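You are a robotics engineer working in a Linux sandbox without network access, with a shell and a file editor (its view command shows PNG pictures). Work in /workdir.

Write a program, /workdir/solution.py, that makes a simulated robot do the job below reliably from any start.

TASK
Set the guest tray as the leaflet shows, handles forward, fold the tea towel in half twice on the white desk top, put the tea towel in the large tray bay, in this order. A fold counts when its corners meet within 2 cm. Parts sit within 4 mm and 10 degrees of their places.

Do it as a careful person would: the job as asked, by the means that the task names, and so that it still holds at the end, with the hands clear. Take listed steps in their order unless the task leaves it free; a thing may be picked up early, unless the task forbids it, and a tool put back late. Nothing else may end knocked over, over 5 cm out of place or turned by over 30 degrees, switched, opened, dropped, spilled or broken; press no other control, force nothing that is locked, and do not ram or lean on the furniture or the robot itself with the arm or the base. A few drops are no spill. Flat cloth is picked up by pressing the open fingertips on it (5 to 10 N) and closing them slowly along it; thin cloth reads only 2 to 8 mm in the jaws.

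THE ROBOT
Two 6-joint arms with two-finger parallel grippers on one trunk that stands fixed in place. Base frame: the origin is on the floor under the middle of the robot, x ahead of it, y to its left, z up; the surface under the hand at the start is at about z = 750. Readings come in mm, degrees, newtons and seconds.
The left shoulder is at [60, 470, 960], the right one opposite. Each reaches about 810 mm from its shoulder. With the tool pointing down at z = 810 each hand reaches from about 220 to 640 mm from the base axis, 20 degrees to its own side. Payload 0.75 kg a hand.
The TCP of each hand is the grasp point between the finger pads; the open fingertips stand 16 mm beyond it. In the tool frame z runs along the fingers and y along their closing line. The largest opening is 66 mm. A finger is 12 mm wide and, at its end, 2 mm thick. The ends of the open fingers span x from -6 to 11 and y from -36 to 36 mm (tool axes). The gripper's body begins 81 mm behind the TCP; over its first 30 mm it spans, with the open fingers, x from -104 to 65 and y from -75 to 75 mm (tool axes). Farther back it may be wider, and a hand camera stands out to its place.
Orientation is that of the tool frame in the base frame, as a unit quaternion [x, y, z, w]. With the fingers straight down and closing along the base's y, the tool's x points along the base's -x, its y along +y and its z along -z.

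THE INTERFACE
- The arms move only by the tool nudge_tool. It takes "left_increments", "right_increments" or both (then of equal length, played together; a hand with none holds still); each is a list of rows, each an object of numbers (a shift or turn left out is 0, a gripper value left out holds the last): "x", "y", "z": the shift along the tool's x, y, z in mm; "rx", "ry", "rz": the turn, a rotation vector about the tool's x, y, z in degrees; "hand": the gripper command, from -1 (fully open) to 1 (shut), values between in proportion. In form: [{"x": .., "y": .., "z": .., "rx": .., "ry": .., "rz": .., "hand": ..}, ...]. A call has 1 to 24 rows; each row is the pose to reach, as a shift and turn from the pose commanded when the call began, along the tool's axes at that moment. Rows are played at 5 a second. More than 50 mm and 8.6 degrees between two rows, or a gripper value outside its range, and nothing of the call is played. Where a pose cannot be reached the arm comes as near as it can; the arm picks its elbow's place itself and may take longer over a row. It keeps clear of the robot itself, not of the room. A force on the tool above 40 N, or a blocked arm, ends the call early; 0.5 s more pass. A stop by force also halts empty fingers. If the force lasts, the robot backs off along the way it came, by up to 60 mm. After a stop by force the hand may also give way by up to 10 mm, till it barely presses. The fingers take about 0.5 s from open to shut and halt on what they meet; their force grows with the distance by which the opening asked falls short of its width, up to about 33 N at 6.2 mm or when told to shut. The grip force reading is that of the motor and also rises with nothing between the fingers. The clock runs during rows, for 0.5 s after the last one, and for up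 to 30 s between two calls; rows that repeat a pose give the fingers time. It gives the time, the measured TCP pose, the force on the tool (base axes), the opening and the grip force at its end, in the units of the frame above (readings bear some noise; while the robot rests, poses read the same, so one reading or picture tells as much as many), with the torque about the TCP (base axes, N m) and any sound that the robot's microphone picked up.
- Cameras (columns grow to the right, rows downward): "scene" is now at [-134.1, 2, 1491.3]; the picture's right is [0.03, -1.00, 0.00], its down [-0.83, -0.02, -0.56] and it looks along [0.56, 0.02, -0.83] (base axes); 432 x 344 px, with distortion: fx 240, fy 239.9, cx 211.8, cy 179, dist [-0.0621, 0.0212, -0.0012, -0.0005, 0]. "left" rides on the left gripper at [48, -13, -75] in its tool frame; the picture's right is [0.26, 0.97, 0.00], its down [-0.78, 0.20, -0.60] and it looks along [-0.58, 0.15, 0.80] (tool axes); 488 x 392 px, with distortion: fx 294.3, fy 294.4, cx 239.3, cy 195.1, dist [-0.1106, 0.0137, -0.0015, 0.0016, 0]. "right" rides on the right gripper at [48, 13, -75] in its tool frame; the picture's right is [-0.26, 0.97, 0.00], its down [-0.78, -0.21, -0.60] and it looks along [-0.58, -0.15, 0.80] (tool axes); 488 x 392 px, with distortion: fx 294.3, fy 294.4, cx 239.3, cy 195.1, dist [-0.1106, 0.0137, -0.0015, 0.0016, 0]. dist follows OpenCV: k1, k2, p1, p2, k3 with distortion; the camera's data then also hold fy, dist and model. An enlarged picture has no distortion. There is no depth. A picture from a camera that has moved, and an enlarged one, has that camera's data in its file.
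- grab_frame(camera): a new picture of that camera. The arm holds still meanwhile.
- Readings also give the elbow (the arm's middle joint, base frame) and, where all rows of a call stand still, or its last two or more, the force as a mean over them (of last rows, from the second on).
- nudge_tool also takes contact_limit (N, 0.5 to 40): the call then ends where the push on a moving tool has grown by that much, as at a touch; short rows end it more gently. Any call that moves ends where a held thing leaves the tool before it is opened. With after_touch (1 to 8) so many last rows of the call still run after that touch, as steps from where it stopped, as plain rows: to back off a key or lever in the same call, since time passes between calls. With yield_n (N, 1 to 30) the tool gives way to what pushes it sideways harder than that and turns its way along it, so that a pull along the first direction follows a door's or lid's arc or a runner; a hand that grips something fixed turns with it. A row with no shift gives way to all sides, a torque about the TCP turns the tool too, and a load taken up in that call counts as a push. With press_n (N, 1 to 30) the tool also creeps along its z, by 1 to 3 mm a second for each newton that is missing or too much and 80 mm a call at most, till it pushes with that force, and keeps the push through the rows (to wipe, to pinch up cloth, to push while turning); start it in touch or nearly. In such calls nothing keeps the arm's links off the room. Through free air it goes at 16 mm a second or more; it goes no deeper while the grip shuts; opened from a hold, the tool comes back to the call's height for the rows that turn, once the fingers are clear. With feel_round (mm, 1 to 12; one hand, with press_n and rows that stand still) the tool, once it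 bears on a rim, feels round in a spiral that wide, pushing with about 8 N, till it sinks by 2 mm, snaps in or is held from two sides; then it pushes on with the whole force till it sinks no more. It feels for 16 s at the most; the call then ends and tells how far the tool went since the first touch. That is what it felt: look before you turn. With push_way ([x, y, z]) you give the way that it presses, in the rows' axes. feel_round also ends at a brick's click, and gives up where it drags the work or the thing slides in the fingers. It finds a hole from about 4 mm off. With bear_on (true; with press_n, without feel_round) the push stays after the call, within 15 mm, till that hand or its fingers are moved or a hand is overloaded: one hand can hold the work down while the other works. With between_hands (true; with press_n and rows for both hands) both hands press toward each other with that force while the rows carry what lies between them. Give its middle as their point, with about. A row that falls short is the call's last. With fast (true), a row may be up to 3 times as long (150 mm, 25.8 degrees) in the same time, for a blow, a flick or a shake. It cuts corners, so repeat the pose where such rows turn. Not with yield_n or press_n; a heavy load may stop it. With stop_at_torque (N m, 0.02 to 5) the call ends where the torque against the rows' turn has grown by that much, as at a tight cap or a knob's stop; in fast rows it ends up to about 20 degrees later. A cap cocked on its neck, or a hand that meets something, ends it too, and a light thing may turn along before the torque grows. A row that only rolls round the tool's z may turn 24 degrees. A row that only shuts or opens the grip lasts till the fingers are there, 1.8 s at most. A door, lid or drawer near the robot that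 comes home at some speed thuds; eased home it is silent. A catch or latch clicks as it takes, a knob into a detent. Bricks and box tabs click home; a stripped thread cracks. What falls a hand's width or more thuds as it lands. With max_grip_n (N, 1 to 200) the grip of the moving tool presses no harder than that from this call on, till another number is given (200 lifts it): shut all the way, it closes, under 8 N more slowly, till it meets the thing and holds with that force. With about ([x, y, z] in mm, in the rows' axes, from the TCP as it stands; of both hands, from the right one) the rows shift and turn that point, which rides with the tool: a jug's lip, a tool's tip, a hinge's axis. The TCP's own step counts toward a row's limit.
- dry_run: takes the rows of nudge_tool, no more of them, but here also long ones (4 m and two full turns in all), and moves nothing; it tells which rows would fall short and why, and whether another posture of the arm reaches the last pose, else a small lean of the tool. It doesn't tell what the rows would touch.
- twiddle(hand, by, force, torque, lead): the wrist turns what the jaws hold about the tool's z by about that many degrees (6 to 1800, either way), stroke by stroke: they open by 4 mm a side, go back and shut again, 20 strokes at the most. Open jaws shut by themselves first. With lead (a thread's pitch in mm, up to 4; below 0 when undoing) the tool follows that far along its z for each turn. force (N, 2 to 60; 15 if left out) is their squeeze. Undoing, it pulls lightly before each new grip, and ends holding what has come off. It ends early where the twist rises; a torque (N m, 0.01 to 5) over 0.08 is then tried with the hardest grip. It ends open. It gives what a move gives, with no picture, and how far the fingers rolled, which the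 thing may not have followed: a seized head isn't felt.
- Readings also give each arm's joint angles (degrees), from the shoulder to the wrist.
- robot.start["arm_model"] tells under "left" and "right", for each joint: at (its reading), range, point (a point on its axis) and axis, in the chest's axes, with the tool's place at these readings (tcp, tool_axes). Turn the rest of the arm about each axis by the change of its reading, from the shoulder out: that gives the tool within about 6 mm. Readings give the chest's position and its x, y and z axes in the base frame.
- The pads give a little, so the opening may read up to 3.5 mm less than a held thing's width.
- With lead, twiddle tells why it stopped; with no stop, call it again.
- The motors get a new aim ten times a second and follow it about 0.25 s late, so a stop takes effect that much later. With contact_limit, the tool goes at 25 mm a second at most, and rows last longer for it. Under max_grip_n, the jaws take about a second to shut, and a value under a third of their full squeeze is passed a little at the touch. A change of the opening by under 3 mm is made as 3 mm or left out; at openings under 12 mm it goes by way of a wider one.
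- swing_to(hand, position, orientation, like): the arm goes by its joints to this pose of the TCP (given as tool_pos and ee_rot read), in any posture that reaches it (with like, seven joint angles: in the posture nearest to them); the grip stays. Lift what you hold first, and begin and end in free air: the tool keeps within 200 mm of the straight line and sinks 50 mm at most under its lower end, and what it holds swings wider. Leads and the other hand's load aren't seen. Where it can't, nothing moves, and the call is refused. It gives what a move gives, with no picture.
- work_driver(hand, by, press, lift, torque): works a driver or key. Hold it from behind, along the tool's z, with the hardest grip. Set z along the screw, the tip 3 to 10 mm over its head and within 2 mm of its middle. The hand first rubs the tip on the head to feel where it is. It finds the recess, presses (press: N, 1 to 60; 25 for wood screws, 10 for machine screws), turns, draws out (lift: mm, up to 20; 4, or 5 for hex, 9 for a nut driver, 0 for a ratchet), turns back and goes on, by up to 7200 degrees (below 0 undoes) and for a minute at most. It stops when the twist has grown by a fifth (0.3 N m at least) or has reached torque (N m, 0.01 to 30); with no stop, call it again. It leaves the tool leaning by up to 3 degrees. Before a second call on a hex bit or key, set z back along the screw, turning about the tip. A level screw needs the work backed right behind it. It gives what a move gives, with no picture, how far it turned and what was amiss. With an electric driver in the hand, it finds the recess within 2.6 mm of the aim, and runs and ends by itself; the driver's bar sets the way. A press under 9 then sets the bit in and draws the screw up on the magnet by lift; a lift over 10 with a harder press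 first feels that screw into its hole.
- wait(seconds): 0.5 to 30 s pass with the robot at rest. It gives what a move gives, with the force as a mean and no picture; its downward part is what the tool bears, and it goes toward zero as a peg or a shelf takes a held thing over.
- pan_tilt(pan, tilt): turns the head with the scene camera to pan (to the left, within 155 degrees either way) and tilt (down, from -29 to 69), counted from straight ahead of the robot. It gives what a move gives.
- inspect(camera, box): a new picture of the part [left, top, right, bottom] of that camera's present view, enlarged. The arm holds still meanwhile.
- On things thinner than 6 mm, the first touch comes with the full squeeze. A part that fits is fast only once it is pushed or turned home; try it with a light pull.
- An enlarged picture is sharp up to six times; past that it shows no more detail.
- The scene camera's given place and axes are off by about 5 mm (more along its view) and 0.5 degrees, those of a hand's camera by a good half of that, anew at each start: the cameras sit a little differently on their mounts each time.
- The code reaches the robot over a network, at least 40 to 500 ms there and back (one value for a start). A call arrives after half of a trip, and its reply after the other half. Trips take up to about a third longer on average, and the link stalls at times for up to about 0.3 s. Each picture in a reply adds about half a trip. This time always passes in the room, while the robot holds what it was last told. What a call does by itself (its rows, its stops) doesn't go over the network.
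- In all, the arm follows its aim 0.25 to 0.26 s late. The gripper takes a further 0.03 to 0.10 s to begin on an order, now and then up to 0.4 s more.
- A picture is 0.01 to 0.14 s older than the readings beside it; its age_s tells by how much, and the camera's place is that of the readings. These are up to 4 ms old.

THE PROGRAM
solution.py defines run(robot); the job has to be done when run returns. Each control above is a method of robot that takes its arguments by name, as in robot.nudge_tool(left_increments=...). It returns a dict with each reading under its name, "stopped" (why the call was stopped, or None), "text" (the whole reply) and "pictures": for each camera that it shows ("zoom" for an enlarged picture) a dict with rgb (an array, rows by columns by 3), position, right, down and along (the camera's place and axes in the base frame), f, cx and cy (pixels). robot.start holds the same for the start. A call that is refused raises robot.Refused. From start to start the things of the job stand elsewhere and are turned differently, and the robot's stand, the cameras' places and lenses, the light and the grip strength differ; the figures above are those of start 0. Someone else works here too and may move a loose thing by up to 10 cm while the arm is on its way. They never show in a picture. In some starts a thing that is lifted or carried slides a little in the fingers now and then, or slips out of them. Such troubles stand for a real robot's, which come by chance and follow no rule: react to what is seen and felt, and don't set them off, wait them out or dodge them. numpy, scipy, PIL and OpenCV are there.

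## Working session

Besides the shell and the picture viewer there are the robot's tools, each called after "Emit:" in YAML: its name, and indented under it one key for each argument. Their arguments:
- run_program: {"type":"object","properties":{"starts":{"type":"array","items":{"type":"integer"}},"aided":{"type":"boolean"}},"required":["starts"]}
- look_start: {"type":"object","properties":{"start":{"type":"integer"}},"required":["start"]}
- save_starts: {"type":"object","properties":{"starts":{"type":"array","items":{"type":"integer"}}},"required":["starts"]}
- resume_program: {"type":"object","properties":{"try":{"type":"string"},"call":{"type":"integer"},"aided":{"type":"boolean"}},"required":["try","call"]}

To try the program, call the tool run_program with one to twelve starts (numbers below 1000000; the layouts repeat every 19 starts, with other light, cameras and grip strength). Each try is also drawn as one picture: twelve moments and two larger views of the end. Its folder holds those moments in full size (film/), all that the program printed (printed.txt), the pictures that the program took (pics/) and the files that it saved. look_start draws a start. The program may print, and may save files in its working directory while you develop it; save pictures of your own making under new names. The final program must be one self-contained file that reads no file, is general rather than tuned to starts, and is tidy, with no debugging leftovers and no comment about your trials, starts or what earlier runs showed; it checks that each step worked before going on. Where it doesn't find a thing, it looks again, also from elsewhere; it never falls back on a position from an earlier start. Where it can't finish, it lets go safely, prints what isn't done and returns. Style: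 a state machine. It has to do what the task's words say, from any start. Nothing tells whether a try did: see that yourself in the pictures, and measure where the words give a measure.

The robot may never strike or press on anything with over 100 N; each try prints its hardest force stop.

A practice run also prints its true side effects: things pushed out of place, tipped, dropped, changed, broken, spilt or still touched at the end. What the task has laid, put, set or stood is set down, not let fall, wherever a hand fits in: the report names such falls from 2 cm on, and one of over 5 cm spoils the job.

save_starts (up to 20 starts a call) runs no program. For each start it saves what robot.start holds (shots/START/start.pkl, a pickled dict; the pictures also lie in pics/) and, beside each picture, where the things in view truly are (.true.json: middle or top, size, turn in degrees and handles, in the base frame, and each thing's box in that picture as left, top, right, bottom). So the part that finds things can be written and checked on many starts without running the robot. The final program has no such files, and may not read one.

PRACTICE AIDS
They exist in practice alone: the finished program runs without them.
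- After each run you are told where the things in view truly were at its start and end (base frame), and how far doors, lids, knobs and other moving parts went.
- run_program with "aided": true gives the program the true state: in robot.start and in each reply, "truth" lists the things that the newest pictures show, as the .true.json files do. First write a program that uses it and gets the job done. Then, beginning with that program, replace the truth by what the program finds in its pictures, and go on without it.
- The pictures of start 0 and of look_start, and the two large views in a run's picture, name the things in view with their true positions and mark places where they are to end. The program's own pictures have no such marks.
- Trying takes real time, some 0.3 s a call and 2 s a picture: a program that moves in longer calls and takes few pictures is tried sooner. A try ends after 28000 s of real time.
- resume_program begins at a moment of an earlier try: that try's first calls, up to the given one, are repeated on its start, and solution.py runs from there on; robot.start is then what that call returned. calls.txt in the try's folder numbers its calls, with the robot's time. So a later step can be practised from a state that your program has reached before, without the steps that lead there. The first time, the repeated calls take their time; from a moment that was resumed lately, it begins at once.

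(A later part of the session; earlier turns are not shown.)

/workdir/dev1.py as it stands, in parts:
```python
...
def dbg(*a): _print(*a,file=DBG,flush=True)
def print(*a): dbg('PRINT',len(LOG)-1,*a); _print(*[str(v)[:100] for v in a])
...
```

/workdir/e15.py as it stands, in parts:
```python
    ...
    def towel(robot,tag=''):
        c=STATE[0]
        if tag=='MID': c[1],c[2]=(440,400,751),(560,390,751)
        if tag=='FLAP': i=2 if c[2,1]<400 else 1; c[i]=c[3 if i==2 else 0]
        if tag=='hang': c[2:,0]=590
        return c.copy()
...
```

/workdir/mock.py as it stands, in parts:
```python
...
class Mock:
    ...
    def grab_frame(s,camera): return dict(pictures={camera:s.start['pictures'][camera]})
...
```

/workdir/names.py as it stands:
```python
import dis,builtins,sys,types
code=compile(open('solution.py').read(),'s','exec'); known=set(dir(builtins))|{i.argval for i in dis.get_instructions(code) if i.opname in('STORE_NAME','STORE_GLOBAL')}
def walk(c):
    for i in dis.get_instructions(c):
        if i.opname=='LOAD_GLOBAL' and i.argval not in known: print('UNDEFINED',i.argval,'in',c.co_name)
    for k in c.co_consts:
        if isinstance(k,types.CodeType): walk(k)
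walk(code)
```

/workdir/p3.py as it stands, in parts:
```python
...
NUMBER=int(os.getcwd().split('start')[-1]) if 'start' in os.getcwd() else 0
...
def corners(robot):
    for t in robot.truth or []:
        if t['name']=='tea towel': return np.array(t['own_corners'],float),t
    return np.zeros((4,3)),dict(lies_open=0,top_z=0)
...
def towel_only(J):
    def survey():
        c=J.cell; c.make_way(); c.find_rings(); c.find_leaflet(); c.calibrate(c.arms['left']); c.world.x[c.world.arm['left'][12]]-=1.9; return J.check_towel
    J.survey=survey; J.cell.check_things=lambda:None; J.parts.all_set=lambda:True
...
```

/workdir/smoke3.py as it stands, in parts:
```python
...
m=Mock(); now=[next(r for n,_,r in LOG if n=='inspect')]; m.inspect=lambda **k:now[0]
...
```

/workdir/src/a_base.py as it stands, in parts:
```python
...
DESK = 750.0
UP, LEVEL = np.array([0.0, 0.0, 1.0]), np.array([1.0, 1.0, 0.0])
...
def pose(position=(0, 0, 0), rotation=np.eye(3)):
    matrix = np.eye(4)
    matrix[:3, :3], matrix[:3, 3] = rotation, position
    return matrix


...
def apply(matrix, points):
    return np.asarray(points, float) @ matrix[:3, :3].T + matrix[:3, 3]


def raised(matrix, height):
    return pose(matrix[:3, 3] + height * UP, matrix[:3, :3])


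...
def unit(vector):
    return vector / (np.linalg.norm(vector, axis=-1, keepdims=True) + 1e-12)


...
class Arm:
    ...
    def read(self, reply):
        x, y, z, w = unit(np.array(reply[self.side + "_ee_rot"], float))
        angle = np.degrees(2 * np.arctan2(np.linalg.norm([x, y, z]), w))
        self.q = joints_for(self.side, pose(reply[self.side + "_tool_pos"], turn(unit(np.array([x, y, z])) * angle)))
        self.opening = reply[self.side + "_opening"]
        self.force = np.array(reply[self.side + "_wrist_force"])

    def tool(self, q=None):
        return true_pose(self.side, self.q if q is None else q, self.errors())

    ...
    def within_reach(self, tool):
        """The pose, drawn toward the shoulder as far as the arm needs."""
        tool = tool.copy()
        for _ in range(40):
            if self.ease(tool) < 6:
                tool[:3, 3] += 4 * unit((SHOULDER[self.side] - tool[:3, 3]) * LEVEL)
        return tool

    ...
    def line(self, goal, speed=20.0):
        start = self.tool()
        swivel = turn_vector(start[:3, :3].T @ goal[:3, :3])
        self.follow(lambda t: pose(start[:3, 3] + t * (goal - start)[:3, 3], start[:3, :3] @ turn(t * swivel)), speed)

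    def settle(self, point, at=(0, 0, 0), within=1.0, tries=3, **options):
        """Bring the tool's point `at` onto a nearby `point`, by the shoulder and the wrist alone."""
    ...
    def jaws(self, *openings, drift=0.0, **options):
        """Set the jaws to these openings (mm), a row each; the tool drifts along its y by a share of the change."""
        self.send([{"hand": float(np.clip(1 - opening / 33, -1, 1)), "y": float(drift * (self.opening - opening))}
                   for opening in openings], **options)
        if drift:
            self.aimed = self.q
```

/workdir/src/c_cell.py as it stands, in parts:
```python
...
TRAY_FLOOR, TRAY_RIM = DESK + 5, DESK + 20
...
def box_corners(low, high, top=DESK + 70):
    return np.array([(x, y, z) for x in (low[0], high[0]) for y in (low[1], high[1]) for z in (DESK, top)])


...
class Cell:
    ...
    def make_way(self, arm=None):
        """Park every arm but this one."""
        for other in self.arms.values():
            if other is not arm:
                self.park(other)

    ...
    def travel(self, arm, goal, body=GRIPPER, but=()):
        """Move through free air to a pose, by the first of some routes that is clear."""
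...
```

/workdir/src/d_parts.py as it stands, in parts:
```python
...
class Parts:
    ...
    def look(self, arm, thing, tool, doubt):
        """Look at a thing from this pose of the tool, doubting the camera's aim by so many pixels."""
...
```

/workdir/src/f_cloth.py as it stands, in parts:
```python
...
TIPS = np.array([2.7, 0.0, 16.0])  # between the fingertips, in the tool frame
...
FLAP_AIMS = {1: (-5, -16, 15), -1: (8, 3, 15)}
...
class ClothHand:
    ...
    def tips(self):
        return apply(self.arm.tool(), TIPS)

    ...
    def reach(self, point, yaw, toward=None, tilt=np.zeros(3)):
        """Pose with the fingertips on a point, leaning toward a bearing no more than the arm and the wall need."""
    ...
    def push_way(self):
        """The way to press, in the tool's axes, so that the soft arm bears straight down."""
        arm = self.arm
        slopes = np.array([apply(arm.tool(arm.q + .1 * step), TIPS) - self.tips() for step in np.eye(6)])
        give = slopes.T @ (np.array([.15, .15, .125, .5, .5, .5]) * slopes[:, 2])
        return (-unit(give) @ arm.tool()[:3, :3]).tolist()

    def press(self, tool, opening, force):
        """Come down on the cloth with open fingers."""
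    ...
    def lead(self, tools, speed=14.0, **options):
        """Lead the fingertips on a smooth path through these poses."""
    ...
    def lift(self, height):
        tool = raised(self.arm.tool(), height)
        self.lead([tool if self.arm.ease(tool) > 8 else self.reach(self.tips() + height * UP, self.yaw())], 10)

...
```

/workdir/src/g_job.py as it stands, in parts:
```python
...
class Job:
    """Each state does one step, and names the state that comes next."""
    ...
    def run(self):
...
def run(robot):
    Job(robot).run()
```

View /workdir/v/b.png

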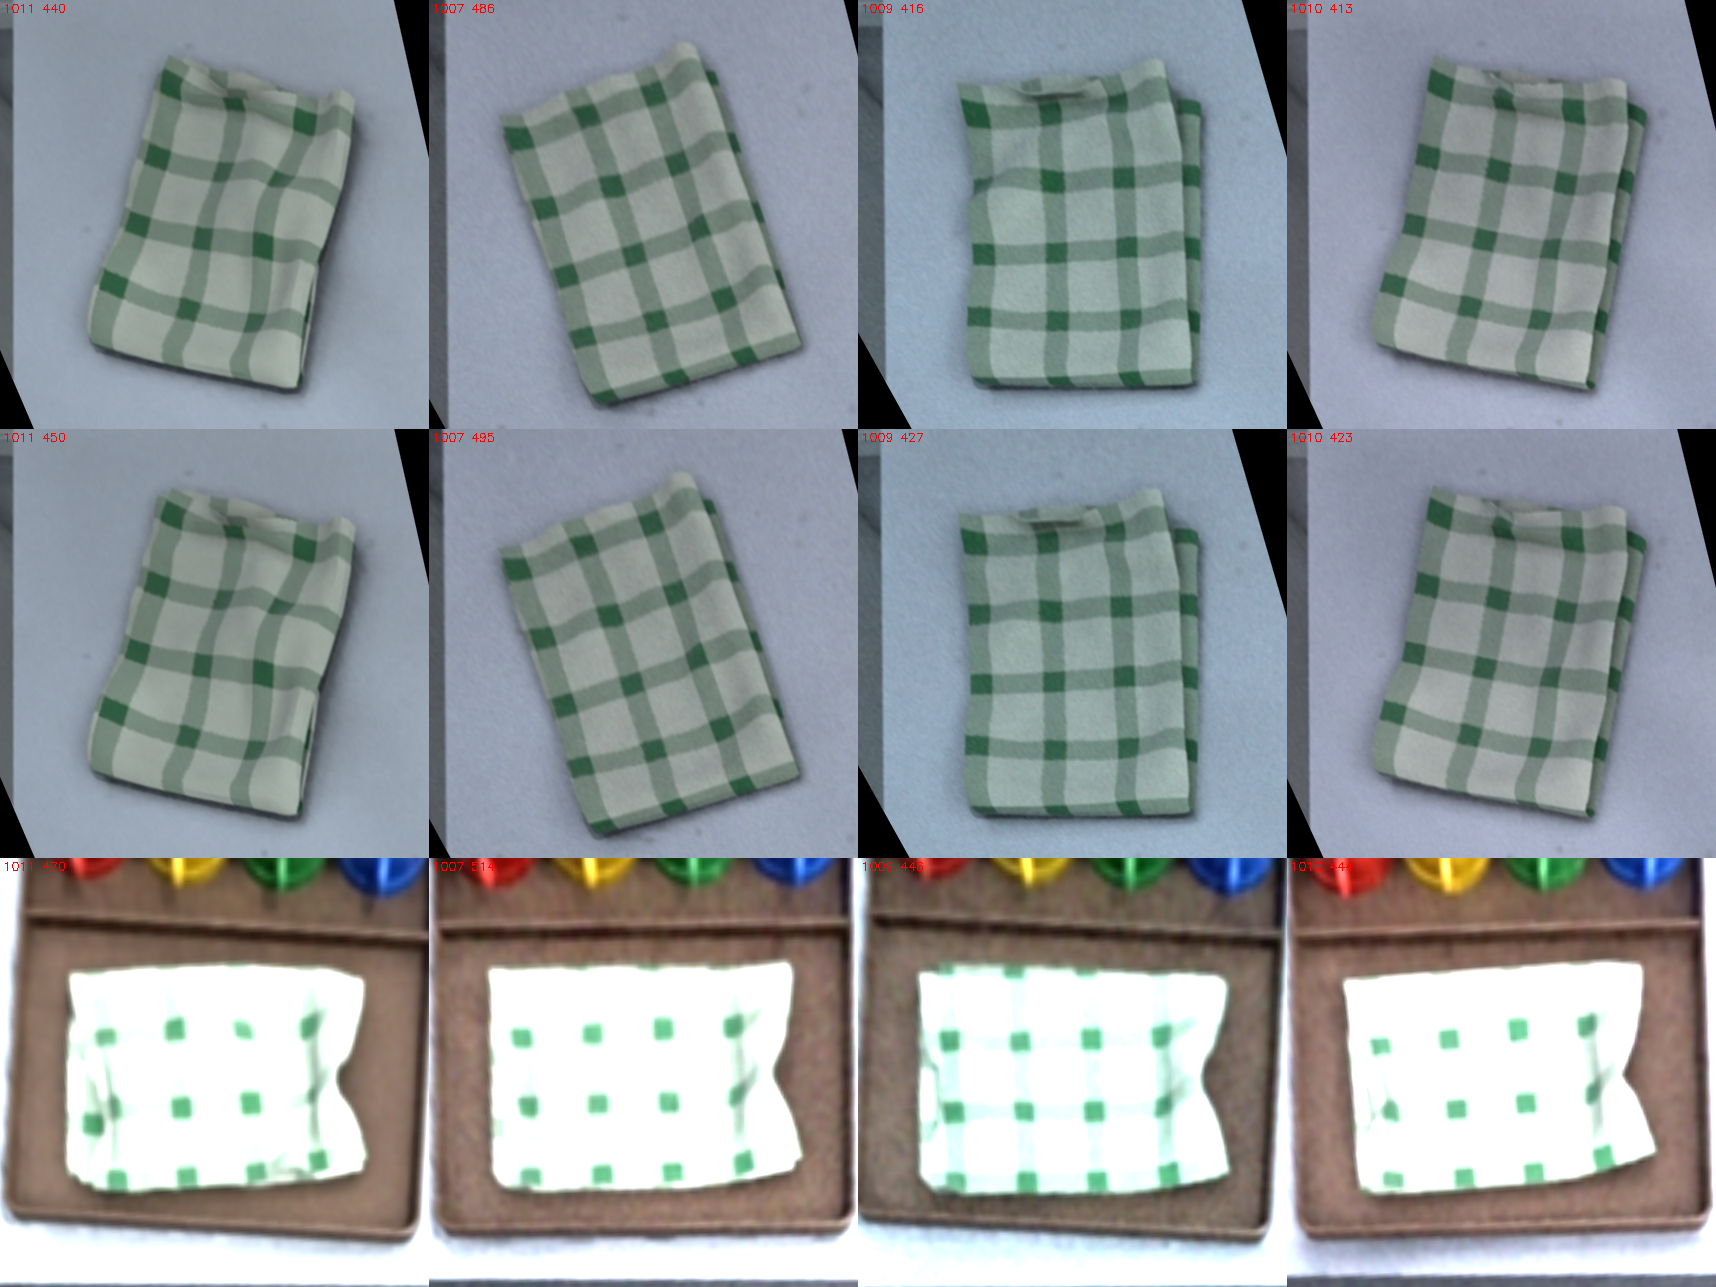

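```bash
cd /workdir && for r in 036 037 038 039 040 041 042 043; do f=$(ls -d runs/${r}_* | head -1)/solution.py; echo "== $r"; grep -E "^(MIDDLE_ARC|FLAP_ARCS|FLAP_AIMS|TOP_AIM|BAY_PINCH|MIDDLE_SHIFT)" $f | cut -c1-110; done; sed -n '/^def variant/,/^def main/p' $(ls -d runs/041_* | head -1)/solution.py | cut -c1-260; cat mk.sh; cat dev1.py | cut -c1-200
```

```text
== 036
MIDDLE_ARC = (128, 0, 154, -10)
MIDDLE_SHIFT = 11
FLAP_ARCS = {1: (132, 35, 150, -12), -1: (135, 35, 150, 3)}
FLAP_AIMS = {1: (-5, -16, 17), -1: (8, 3, 17)}
TOP_AIM = (5, -5)
BAY_PINCH = 44
== 037
MIDDLE_ARC = (128, 0, 154, -10)
MIDDLE_SHIFT = 11
FLAP_ARCS = {1: (132, 35, 150, -12), -1: (135, 35, 150, 8)}
FLAP_AIMS = {1: (-5, -16, 17), -1: (8, 3, 17)}
TOP_AIM = (5, -5)
BAY_PINCH = 58
== 038
MIDDLE_ARC = (128, 0, 154, -10)
MIDDLE_SHIFT = 11
FLAP_ARCS = {1: (132, 35, 150, -12), -1: (135, 35, 150, 8)}
FLAP_AIMS = {1: (-5, -16, 17), -1: (8, 3, 17)}
TOP_AIM = (5, -5)
BAY_PINCH = 58
== 039
MIDDLE_ARC = (128, 0, 154, -10)
MIDDLE_SHIFT = 11
FLAP_ARCS = {1: (132, 35, 150, -12), -1: (135, 35, 150, 8)}
FLAP_AIMS = {1: (-5, -16, 15), -1: (10, 7, 15)}
TOP_AIM = (5, -5)
BAY_PINCH = 58
== 040
MIDDLE_ARC = (128, 0, 154, -10)
MIDDLE_SHIFT = 11
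FLAP_ARCS = {1: (132, 35, 150, -12), -1: (135, 35, 150, 8)}
FLAP_AIMS = {1: (-5, -16, 15), -1: (8, 3, 15)}
TOP_AIM = (5, -5)
BAY_PINCH = 58
== 041
MIDDLE_ARC = (128, 0, 154, -10)
MIDDLE_SHIFT = 14
FLAP_ARCS = {1: (132, 35, 150, -12), -1: (135, 35, 150, 8)}
FLAP_AIMS = {1: (-5, -16, 15), -1: (8, 3, 15)}
TOP_AIM = (5, -5)
BAY_PINCH = 58
== 042
MIDDLE_ARC = (128, 0, 154, -10)
MIDDLE_SHIFT = 14
FLAP_ARCS = {1: (132, 35, 150, -12), -1: (135, 35, 150, 8)}
FLAP_AIMS = {1: (-5, -16, 15), -1: (8, 3, 15)}
TOP_AIM = (6, -5)
BAY_PINCH = 53
== 043
MIDDLE_ARC = (128, 0, 154, -10)
MIDDLE_SHIFT = 18
FLAP_ARCS = {1: (132, 35, 150, -12), -1: (135, 35, 150, 8)}
FLAP_AIMS = {1: (-5, -16, 15), -1: (8, 3, 15)}
TOP_AIM = (6, -5)
BAY_PINCH = 53
def variant(k): pass
def main(robot):
def variant(n):
    global MIDDLE_SHIFT,MIDDLE_AIM,END_PINCH,BAY_PINCH,SHARE
    k=STARTS.index(n); MIDDLE_SHIFT,a=((17,-2),(14,3),(18,2))[k%3]; MIDDLE_AIM=(a,-16,7); END_PINCH=((62,54)[k//6],44,-3)
    SHARE,BAY_PINCH=((1,58),(1,40),(-1,58),(1,48))[k%4]
    dbg('VARIANT',MIDDLE_SHIFT,a,END_PINCH[0],'B',SHARE,BAY_PINCH)
_gather=ClothHand.gather
def gather(self):
    if not STAGE: return _gather(self)
    arm=self.arm; o=np.r_[np.linspace(arm.opening,0,round(arm.opening/4)+1),0,0]
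    arm.send([{'hand':float(np.clip(1-x/33,-1,1)),'y':float(SHARE*(o[0]-max(x,5))/2)} for x in o],press_n=PINCH_FORCE,push_way=self.push_way()); arm.aimed=arm.q
ClothHand.gather=gather
def stage(H,*a,**k):
    if STAGE:
        H.cell.robot.grab_frame(camera='scene'); c=corners(H.cell.robot)[0]; u=unit((c.mean(0)-H.tips())*LEVEL); dbg('  STAGE',STAGE[0],*['(%d,%d)'%(round(w@u),round(w@np.cross(UP,u))) for w in c[:3]-c[3]],'%.1f'%H.arm.opening,'tail',np.round(c[3]-H.tips()))
spy(ClothHand,'check_hold',stage)
cd /workdir; cat src/[a-z]_*.py dev1.py "$@" > solution.py; python3 names.py; date

import pickle, time
LOG = []
class Rec:
    def __init__(s, robot): s.r = robot; s.start = robot.start; s.Refused = robot.Refused; LOG.append(('start', {}, robot.start)); s.truth = robot.start.get('truth'); s.clock=0
    def __getattr__(s, n):
        def f(**k):
            r = getattr(s.r, n)(**k); LOG.append((n, k, r))
            if r.get('truth'): s.truth = r['truth']
            s.clock=r.get('clock',s.clock)
            return r
        return f
np.set_printoptions(linewidth=200, suppress=True, precision=1)
DBG=open('dbg.txt','w')
_print=print
def dbg(*a): _print(*a,file=DBG,flush=True)
def print(*a): dbg('PRINT',len(LOG)-1,*a); _print(*[str(v)[:100] for v in a])
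_learn=World.learn
def learn(self,picture,*a,**k):
    self.reset(self.jitter,0,JITTER_SPREAD); c0=self.frames(picture,self.x)[0]; r=_learn(self,picture,*a,**k)
    d=np.eye(4) if c0 is None else inverse(c0)@self.frames(picture,self.x)[0]
    dbg('   learn',len(LOG)-1,picture.name,len(r[0]),'missed',[str(m) for m in r[1]],'jump',d[:3,3],turn_vector(d),'jit',np.round(abs(self.x[self.jitter]/JITTER_SPREAD).max(),1)); return r
World.learn=learn
def run(robot):
    t = time.time()
    try: main(Rec(robot))
    except Exception as e:
        import traceback; dbg(traceback.format_exc()); print('CRASH',repr(e))
    finally:
        pickle.dump(LOG, open('log.pkl', 'wb')); print('real', round(time.time() - t), 'cpu', round(time.process_time()))
```

```bash
cd /workdir && python3 cmp4.py 036 037 038 2>&1 | sed -E 's/ cuff [^ ]+//g; s/!setting_the_tray//; s/M\/[0-9.]+ //' | cut -c1-170
```

```text
437/0 3 74 B 54 | sl 411x299/1.00 (145,-207)(-151,-183) N/2.2 (12,-4) F/2.0 (17,-3)(1,-8) X/3.2 (50,-24)(41,-26)(1,-7)=55/57 B/6.5 (40,-1)(41,1)(0,-2)=41/41
438/1 14 84 B 54 | (140,-207)(-159,-178) N/2.3 (7,-9) F/1.8 (11,-7)(2,-1) X/7.2 (3,-8)(6,-11)(2,0)=12/19 B/6.5 (1,-4)(3,-9)(0,1)=10/15
439/2 3 94 B 64 | (138,-207)(-154,-181) N/2.5 (9,-12) F/1.7 (11,-8)(2,1) X/6.7 (5,-7)(4,-16)(1,1)=17/17 B/6.7 (-3,-8)(3,-16)(1,1)=17/17
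440/3 14 74 B 64 | (140,-210)(-160,-181) N/2.0 (7,-13) F/1.8 (13,-9)(1,-1) X/3.1 (-4,6)(-3,-1)(0,1)=8/19 B/6.6 (-2,9)(-2,-1)(1,2)=10/17
441/4 3 84 B 54 | (138,-209)(-158,-181) N/2.0 (2,-14) F/1.8 (10,-9)(-6,0) X/3.2 (-1,1)(6,-3)(-3,1)=10/22 B !slip (-2,1)(4,-5)(-4,0)=9/22 B/5.0 (-13,11)(-9,3)(-12,9)=17/26
443/6 14 94 B 54 | (137,-212)(-167,-182) N/2.5 (12,-8) F/1.8 (17,-2)(-21,-13) X/6.5 (1,5)(-6,5)(-10,-8)=17/27 B/7.2 (2,12)(-3,12)(-1,3)=12/19
444/7 3 74 B 64 | (138,-210)(-169,-185) N/1.9 (5,-11) F/2.0 (13,-5)(4,-5) X/3.5 (11,1)(4,-4)(2,-3)=11/12 B/6.2 (-1,7)(-1,-2)(0,-1)=9/12
446/9 14 84 B 64 | sl 412x299/1.00 (143,-210)(-154,-181) N/2.3 (15,-6) F/2.3 (17,-6)(-3,-9) X/3.0 (-52,-16)(14,-5)(2,-4)=66/67 B/6.2 (18,12)(22,9)(3,-2)=23/24
448/11 3 94 B 54 | (139,-206)(-169,-182) N/2.3 (7,-7) F/1.9 (10,-6)(-1,8) X/6.3 (1,11)(-2,5)(-2,10)=11/18 B/4.2 (-13,17)(-9,8)(-10,13)=21/25
449/12 14 74 B 54 | (140,-209)(-153,-184) N/1.8 (10,-5) F/1.6 (13,-5)(0,0) X/5.8 (9,-2)(7,-7)(0,0)=9/15 B/6.9 (10,2)(13,-3)(1,0)=13/15
451/14 3 84 B 64 | (138,-209)(-160,-183) N/2.2 (10,-14) F/2.2 (16,-10)(-6,-8) X/6.1 (-26,6)(-28,-11)(-8,-6)=30/37 B/6.3 (-20,8)(-24,-12)(-5,-3)=26/34
455/18 14 94 B 64 | (143,-212)(-160,-182) N/1.8 (13,-9) F/2.1 (14,-8)(1,-1) X/3.1 (3,-4)(1,-11)(0,-2)=11/17 B/6.8 (0,0)(-1,-11)(0,0)=11/17
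456/0 sl 413x299/1.00 (143,-209)(-153,-187) N/2.2 (9,-5) F/1.8 (12,-4)(2,-2) X/3.4 (9,-4)(2,-6)(2,-2)=10/11 B/6.5 (-1,4)(2,-5)(0,0)=9/13
457/1 (137,-210)(-153,-180) N/2.4 (7,-8) F/1.8 (13,-4)(3,-2) X/4.5 (10,-7)(2,-9)(2,-2)=12/14 B/6.6 (2,-1)(0,-8)(1,0)=8/10
458/2 (139,-207)(-162,-185) N/1.7 (5,-10) F/2.0 (11,-7)(2,-3) X/6.5 (-2,-2)(0,-9)(1,-2)=9/14 B/6.5 (-5,7)(-1,-5)(1,0)=12/16
459/3 (136,-212)(-158,-180) N/1.9 (5,-11) F/1.9 (12,-6)(1,0) X/3.0 (3,0)(5,-4)(0,2)=8/18 B/7.2 (2,6)(9,1)(-2,3)=11/19
460/4 (138,-214)(-159,-181) N/1.9 (8,-9) F/1.9 (13,-7)(-6,-8) X/3.4 (13,-5)(4,-8)(-2,-5)=14/16 B/9.0 (6,0)(0,-6)(-3,-2)=9/12
461/5 (134,-210)(-157,-183) N/2.0 (8,-9) F !_fingers_hold_no_cloth (8,-9)(-164,-188) F/5.0 (11,-7)(-15,-9) X/2.9 (5,-1)(6,-6)(-4,-1)=10/15 B/6.6 (1,3)(2,-4)(-4,2)=8/15
462/6 (138,-207)(-159,-180) N/1.8 (5,-8) F/1.8 (10,-4)(-8,-2) X/3.0 (9,2)(13,1)(-2,6)=16/22 B/6.0 (5,7)(11,3)(-4,7)=15/19
463/7 (137,-211)(-161,-180) N/1.8 (7,-8) F/1.8 (10,-6)(2,2) X/6.0 (4,-2)(7,-6)(0,3)=11/21 B/6.0 (-2,3)(1,-5)(-1,4)=9/18
464/8 sl 411x300/1.00 (146,-209)(-177,-167) N/1.9 (8,-10) F/1.9 (16,-4)(4,6) X/6.8 (8,0)(0,-4)(3,7)=11/14 B/8.2 (-2,6)(-4,-2)(0,9)=11/14
465/9 sl 411x299/1.00 (139,-205)(-166,-185) N/2.0 (5,-9) F/2.0 (11,-7)(-6,0) X/5.6 (1,-1)(4,-4)(-6,3)=11/19 B/4.8 (-1,4)(0,-2)(-5,4)=7/15
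466/10 (139,-207)(-167,-179) N/1.6 (6,-3) F/1.8 (9,-1)(2,2) X/3.0 (57,-15)(67,-19)(-4,8)=75/76 B/4.4 (52,-12)(64,-17)(-7,13)=77/77
467/11 (138,-210)(-167,-186) N/1.9 (9,-8) F/1.9 (11,-7)(1,1) X/4.0 (10,4)(6,-5)(-1,2)=10/14 B/5.0 (-4,12)(-3,2)(-11,6)=12/16
468/12 !is_not_where_it_seemed (135,-207)(-172,-175) N/1.8 (3,-7) F/2.0 (11,-1)(-4,16) X/3.0 (0,11)(7,9)(-4,17)=17/22 B/5.0 (-8,23)(9,13)(-4,19)=24/28
469/13 (142,-214)(-162,-176) N/2.0 (9,-7) F/2.2 !slip (9,-7)(-168,-176) F/2.4 (16,-1)(4,-10) X/6.1 (-2,-5)(-6,-7)(2,-6)=9/16 B/7.0 (-7,1)(-8,-5)(1,-3)=9/15
470/14 !is_not_where_it_seemed (136,-210)(-156,-183) N/1.8 (10,-11) F/1.6 (12,-10)(2,0) X/3.0 (5,0)(4,-7)(0,1)=9/19 B/4.6 (-1,8)(-4,-3)(-10,5)=11/18
471/15 !up_is_not_where_it_was !slip !ound_for_the_white_cup !is_not_where_it_seemed (135,-207)(-166,-183) N/2.3 (4,-9) F/1.9 (10,-5)(-9,7) X/3.1 (-2,4)(3,3)(-6,12)=13/20
472/16 sl 411x299/1.00 (140,-204)(-160,-183) N/1.9 (5,-9) F/1.9 (10,-8)(0,4) X/3.3 (6,3)(7,-2)(-1,4)=10/13 B/6.7 (6,7)(11,1)(-1,6)=13/16
473/17 !up_is_not_where_it_was (137,-212)(-160,-179) N/2.0 (5,-10) F/2.0 (10,-6)(1,2) X/7.2 !did_not_get_both_plies (9,-4)(1,1) X/4.2 (-15,15)(8,5)(0,3)=25/29 (-15,15)(8,
474/18 !up_is_not_where_it_was (140,-206)(-165,-181) N/1.9 (4,-8) F/1.7 (9,-3)(1,8) X/3.1 (1,1)(8,1)(-1,9)=12/23 B/4.9 (-3,8)(11,4)(-2,11)=14/23
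476/1 (141,-210)(-168,-186) N/1.8 (4,-12) F/1.8 (11,-7)(3,1) X/3.0 (3,1)(3,-5)(0,3)=8/15 B/5.4 (-12,12)(0,-3)(-3,5)=19/21
480/5 (140,-205)(-157,-179) N/2.0 (7,-5) F/1.5 (7,-3)(-21,-6) X/6.1 (2,-2)(7,-2)(-19,-5)=25/25 B/4.8 (-3,6)(-1,4)(-26,5)=26/27
481/6 !up_is_not_where_it_was !up_is_not_where_it_was !up_is_not_where_it_was !up_is_not_where_it_was !up_is_not_where_it_was !up_is_not_where_it_was !up_is_not_where_it_
```

```bash
cd /workdir && cat > p8.py <<'E'
def variant(n):
    FLAP_AIMS[-1]=((8,3,15),(7,7,15),(5,7,15))[n%3]; dbg('VARIANT',FLAP_AIMS[-1])
def truth_now(J):
    J.cell.robot.grab_frame(camera='scene'); return corners(J.cell.robot)[0]
def drag(J,name,force,height,length,opening,tilt,inset):
    hand,tray=J.towel.hand,J.cell.tray(); along,left=tray[:3,1],-tray[:3,0]
    c=truth_now(J); way=unit(along-.3*left); point=(c[0]-inset[0]*along-inset[1]*left)*LEVEL+(TRAY_FLOOR+height)*UP
    yaw=-90 if opening else -45
    at=lambda p:hand.reach(p,yaw,tilt=tilt*way)
    if force:
        hand.press(at(point),opening,force); z=hand.tips()[2]
        hand.lead([at(hand.tips()+length*way)],5,press_n=force,push_way=hand.push_way())
    else:
        J.cell.travel(hand.arm,raised(at(point),35)); hand.arm.jaws(opening,opening,max_grip_n=200)
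        hand.arm.line(raised(at(point),8)); hand.arm.line(at(point),6); hand.arm.settle(apply(at(point),TIPS),TIPS,1,2); z=hand.tips()[2]
        hand.lead([at(point+length*way)],5)
    moved=(hand.tips()-point)@way; z2=hand.tips()[2]
    hand.lift(45); hand.arm.line(hand.arm.within_reach(pose(hand.arm.tool()[:3,3]+[0,120,40],hand.arm.tool()[:3,:3])))
    d=truth_now(J)-c
    dbg('DRAG',name,'z %.1f %.1f moved %.0f'%(z-TRAY_FLOOR,z2-TRAY_FLOOR,moved),*['(%d,%d,%d)'%(round(w@along),round(w@left),w[2]) for w in d])
DRAGS=[('f1',1,4,14,0,0,(40,22)),('f3',3,4,14,0,0,(40,22)),('h5',0,5,22,0,0,(45,22)),('h3',0,3,22,0,0,(45,22)),
       ('o1',1,4,14,40,0,(40,35)),('t4',0,4,22,0,25,(45,22)),('b4',0,4,22,0,-25,(45,22))]
_main=main
def main(robot):
    J=Job(robot); towel_only(J); variant(NUMBER); J.run(); J.cell.make_way(); box=box_corners((220,-140),(480,200),DESK+20); J.towel.look(box)
    c,t=corners(robot); dbg('END',c.astype(int).tolist(),robot.clock); print('gap',round(max(np.linalg.norm((a-b)[:2]) for a in c for b in c)))
    for k in range(4):
        try: drag(J,*DRAGS[(NUMBER+2*k)%7])
        except (Trouble,robot.Refused) as e: dbg('DRAG fail',e)
    J.cell.make_way(); J.towel.look(box)
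E
sh mk.sh p3.py p8.py && python3 -c "
for n in range(608,627): print(n,n%19,n%7,n%3,end=' | ')"; cat smoke3.py | cut -c1-220
```

```text
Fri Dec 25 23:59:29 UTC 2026
608 0 6 2 | 609 1 0 0 | 610 2 1 1 | 611 3 2 2 | 612 4 3 0 | 613 5 4 1 | 614 6 5 2 | 615 7 6 0 | 616 8 0 1 | 617 9 1 2 | 618 10 2 0 | 619 11 3 1 | 620 12 4 2 | 621 13 5 0 | 622 14 6 1 | 623 15 0 2 | 624 16 1 0 | 625 17 2 1 | 626 18 3 2 | # kinematic mock; scene pictures come from an old cloth run by the step in hand
import sys,os,pickle,re,traceback,numpy as np
exec(open('mock.py').read().split('for n in sys.argv')[0].replace("os.environ.get('LOGF','/workdir/runs/011_start20/log.pkl')",repr(os.path.abspath(sys.argv[1])+'/log.pkl')))
tags={}
for l in open(sys.argv[1]+'/dbg.txt'):
    m=re.match(r'  towel (\w+) (\d+)',l)
    if m: tags.setdefault(m[1],[]).append(LOG[int(m[2])][2])
code=open('solution.py').read(); os.makedirs('/tmp/sm/start'+sys.argv[2],exist_ok=True); os.chdir('/tmp/sm/start'+sys.argv[2]); G={}; exec(compile(code,'sol','exec'),G)
m=Mock(); now=[next(r for n,_,r in LOG if n=='inspect')]; m.inspect=lambda **k:now[0]
J=G['Job'](G['Rec'](m)); G['variant'](int(sys.argv[2])); c=J.cell; c.make_way(); now[0]=[r for n,_,r in LOG if n=='inspect'][1]; c.find_rings()
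T=J.towel
for pic,steps in ((tags['begin'][0],[lambda:T.slide(),lambda:T.carry_middle(0)]),(tags['MID'][0],[]),(tags['FLAP'][0],[]),(tags['FLAP'][1],[]),(tags['SECOND'][0],[lambda:T.open_cuff(0)])):
    now[0]=pic; s=J.check_towel(); print(s.__name__)
    for f in steps+[s]: f()
print('ok',m.n,m.state['clock'])
```

```bash
cd /workdir && head -9 smoke3.py > smoke4.py && cat >> smoke4.py <<'E'
tray=c.tray(); G['truth_now']=lambda J:np.array([G['apply'](tray,(-245,100,10))]*4)
for d in G['DRAGS']:
    try: G['drag'](J,*d)
    except Exception as e: print(d,repr(e))
print(open('dbg.txt').read()[-1200:], m.state['clock'])
E
OMP_NUM_THREADS=1 python3 smoke4.py runs/022_start207 608 2>&1 | grep -v pressed | cut -c1-150
```

```text
Traceback (most recent call last):
  File "/workdir/smoke4.py", line 10, in <module>
    tray=c.tray(); G['truth_now']=lambda J:np.array([G['apply'](tray,(-245,100,10))]*4)
         ^
NameError: name 'c' is not defined
```

```bash
cd /workdir && head -10 smoke3.py > smoke4.py && cat >> smoke4.py <<'E'
tray=c.tray(); G['truth_now']=lambda J:np.array([G['apply'](tray,(-245,100,10))]*4)
for d in G['DRAGS']:
    try: G['drag'](J,*d)
    except Exception as e: print(d,repr(e))
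print(open('dbg.txt').read()[-1200:], m.state['clock'])
E
OMP_NUM_THREADS=1 python3 smoke4.py runs/022_start207 608 2>&1 | grep -v pressed | cut -c1-150
```

```text
VARIANT (5, 7, 15)
   learn 4 scene 4 missed [] jump [0. 0. 0.] [0. 0. 0.] jit 0.0
DRAG f1 z 6.6 7.0 moved 13 (0,0,0) (0,0,0) (0,0,0) (0,0,0)
DRAG f3 z 5.7 5.7 moved 14 (0,0,0) (0,0,0) (0,0,0) (0,0,0)
DRAG h5 z 5.3 4.9 moved 22 (0,0,0) (0,0,0) (0,0,0) (0,0,0)
DRAG h3 z 3.3 2.9 moved 22 (0,0,0) (0,0,0) (0,0,0) (0,0,0)
DRAG o1 z 5.8 5.8 moved 14 (0,0,0) (0,0,0) (0,0,0) (0,0,0)
DRAG t4 z 5.6 5.2 moved 22 (0,0,0) (0,0,0) (0,0,0) (0,0,0)
DRAG b4 z 5.1 4.9 moved 23 (0,0,0) (0,0,0) (0,0,0) (0,0,0)
 129.70000000000093
```

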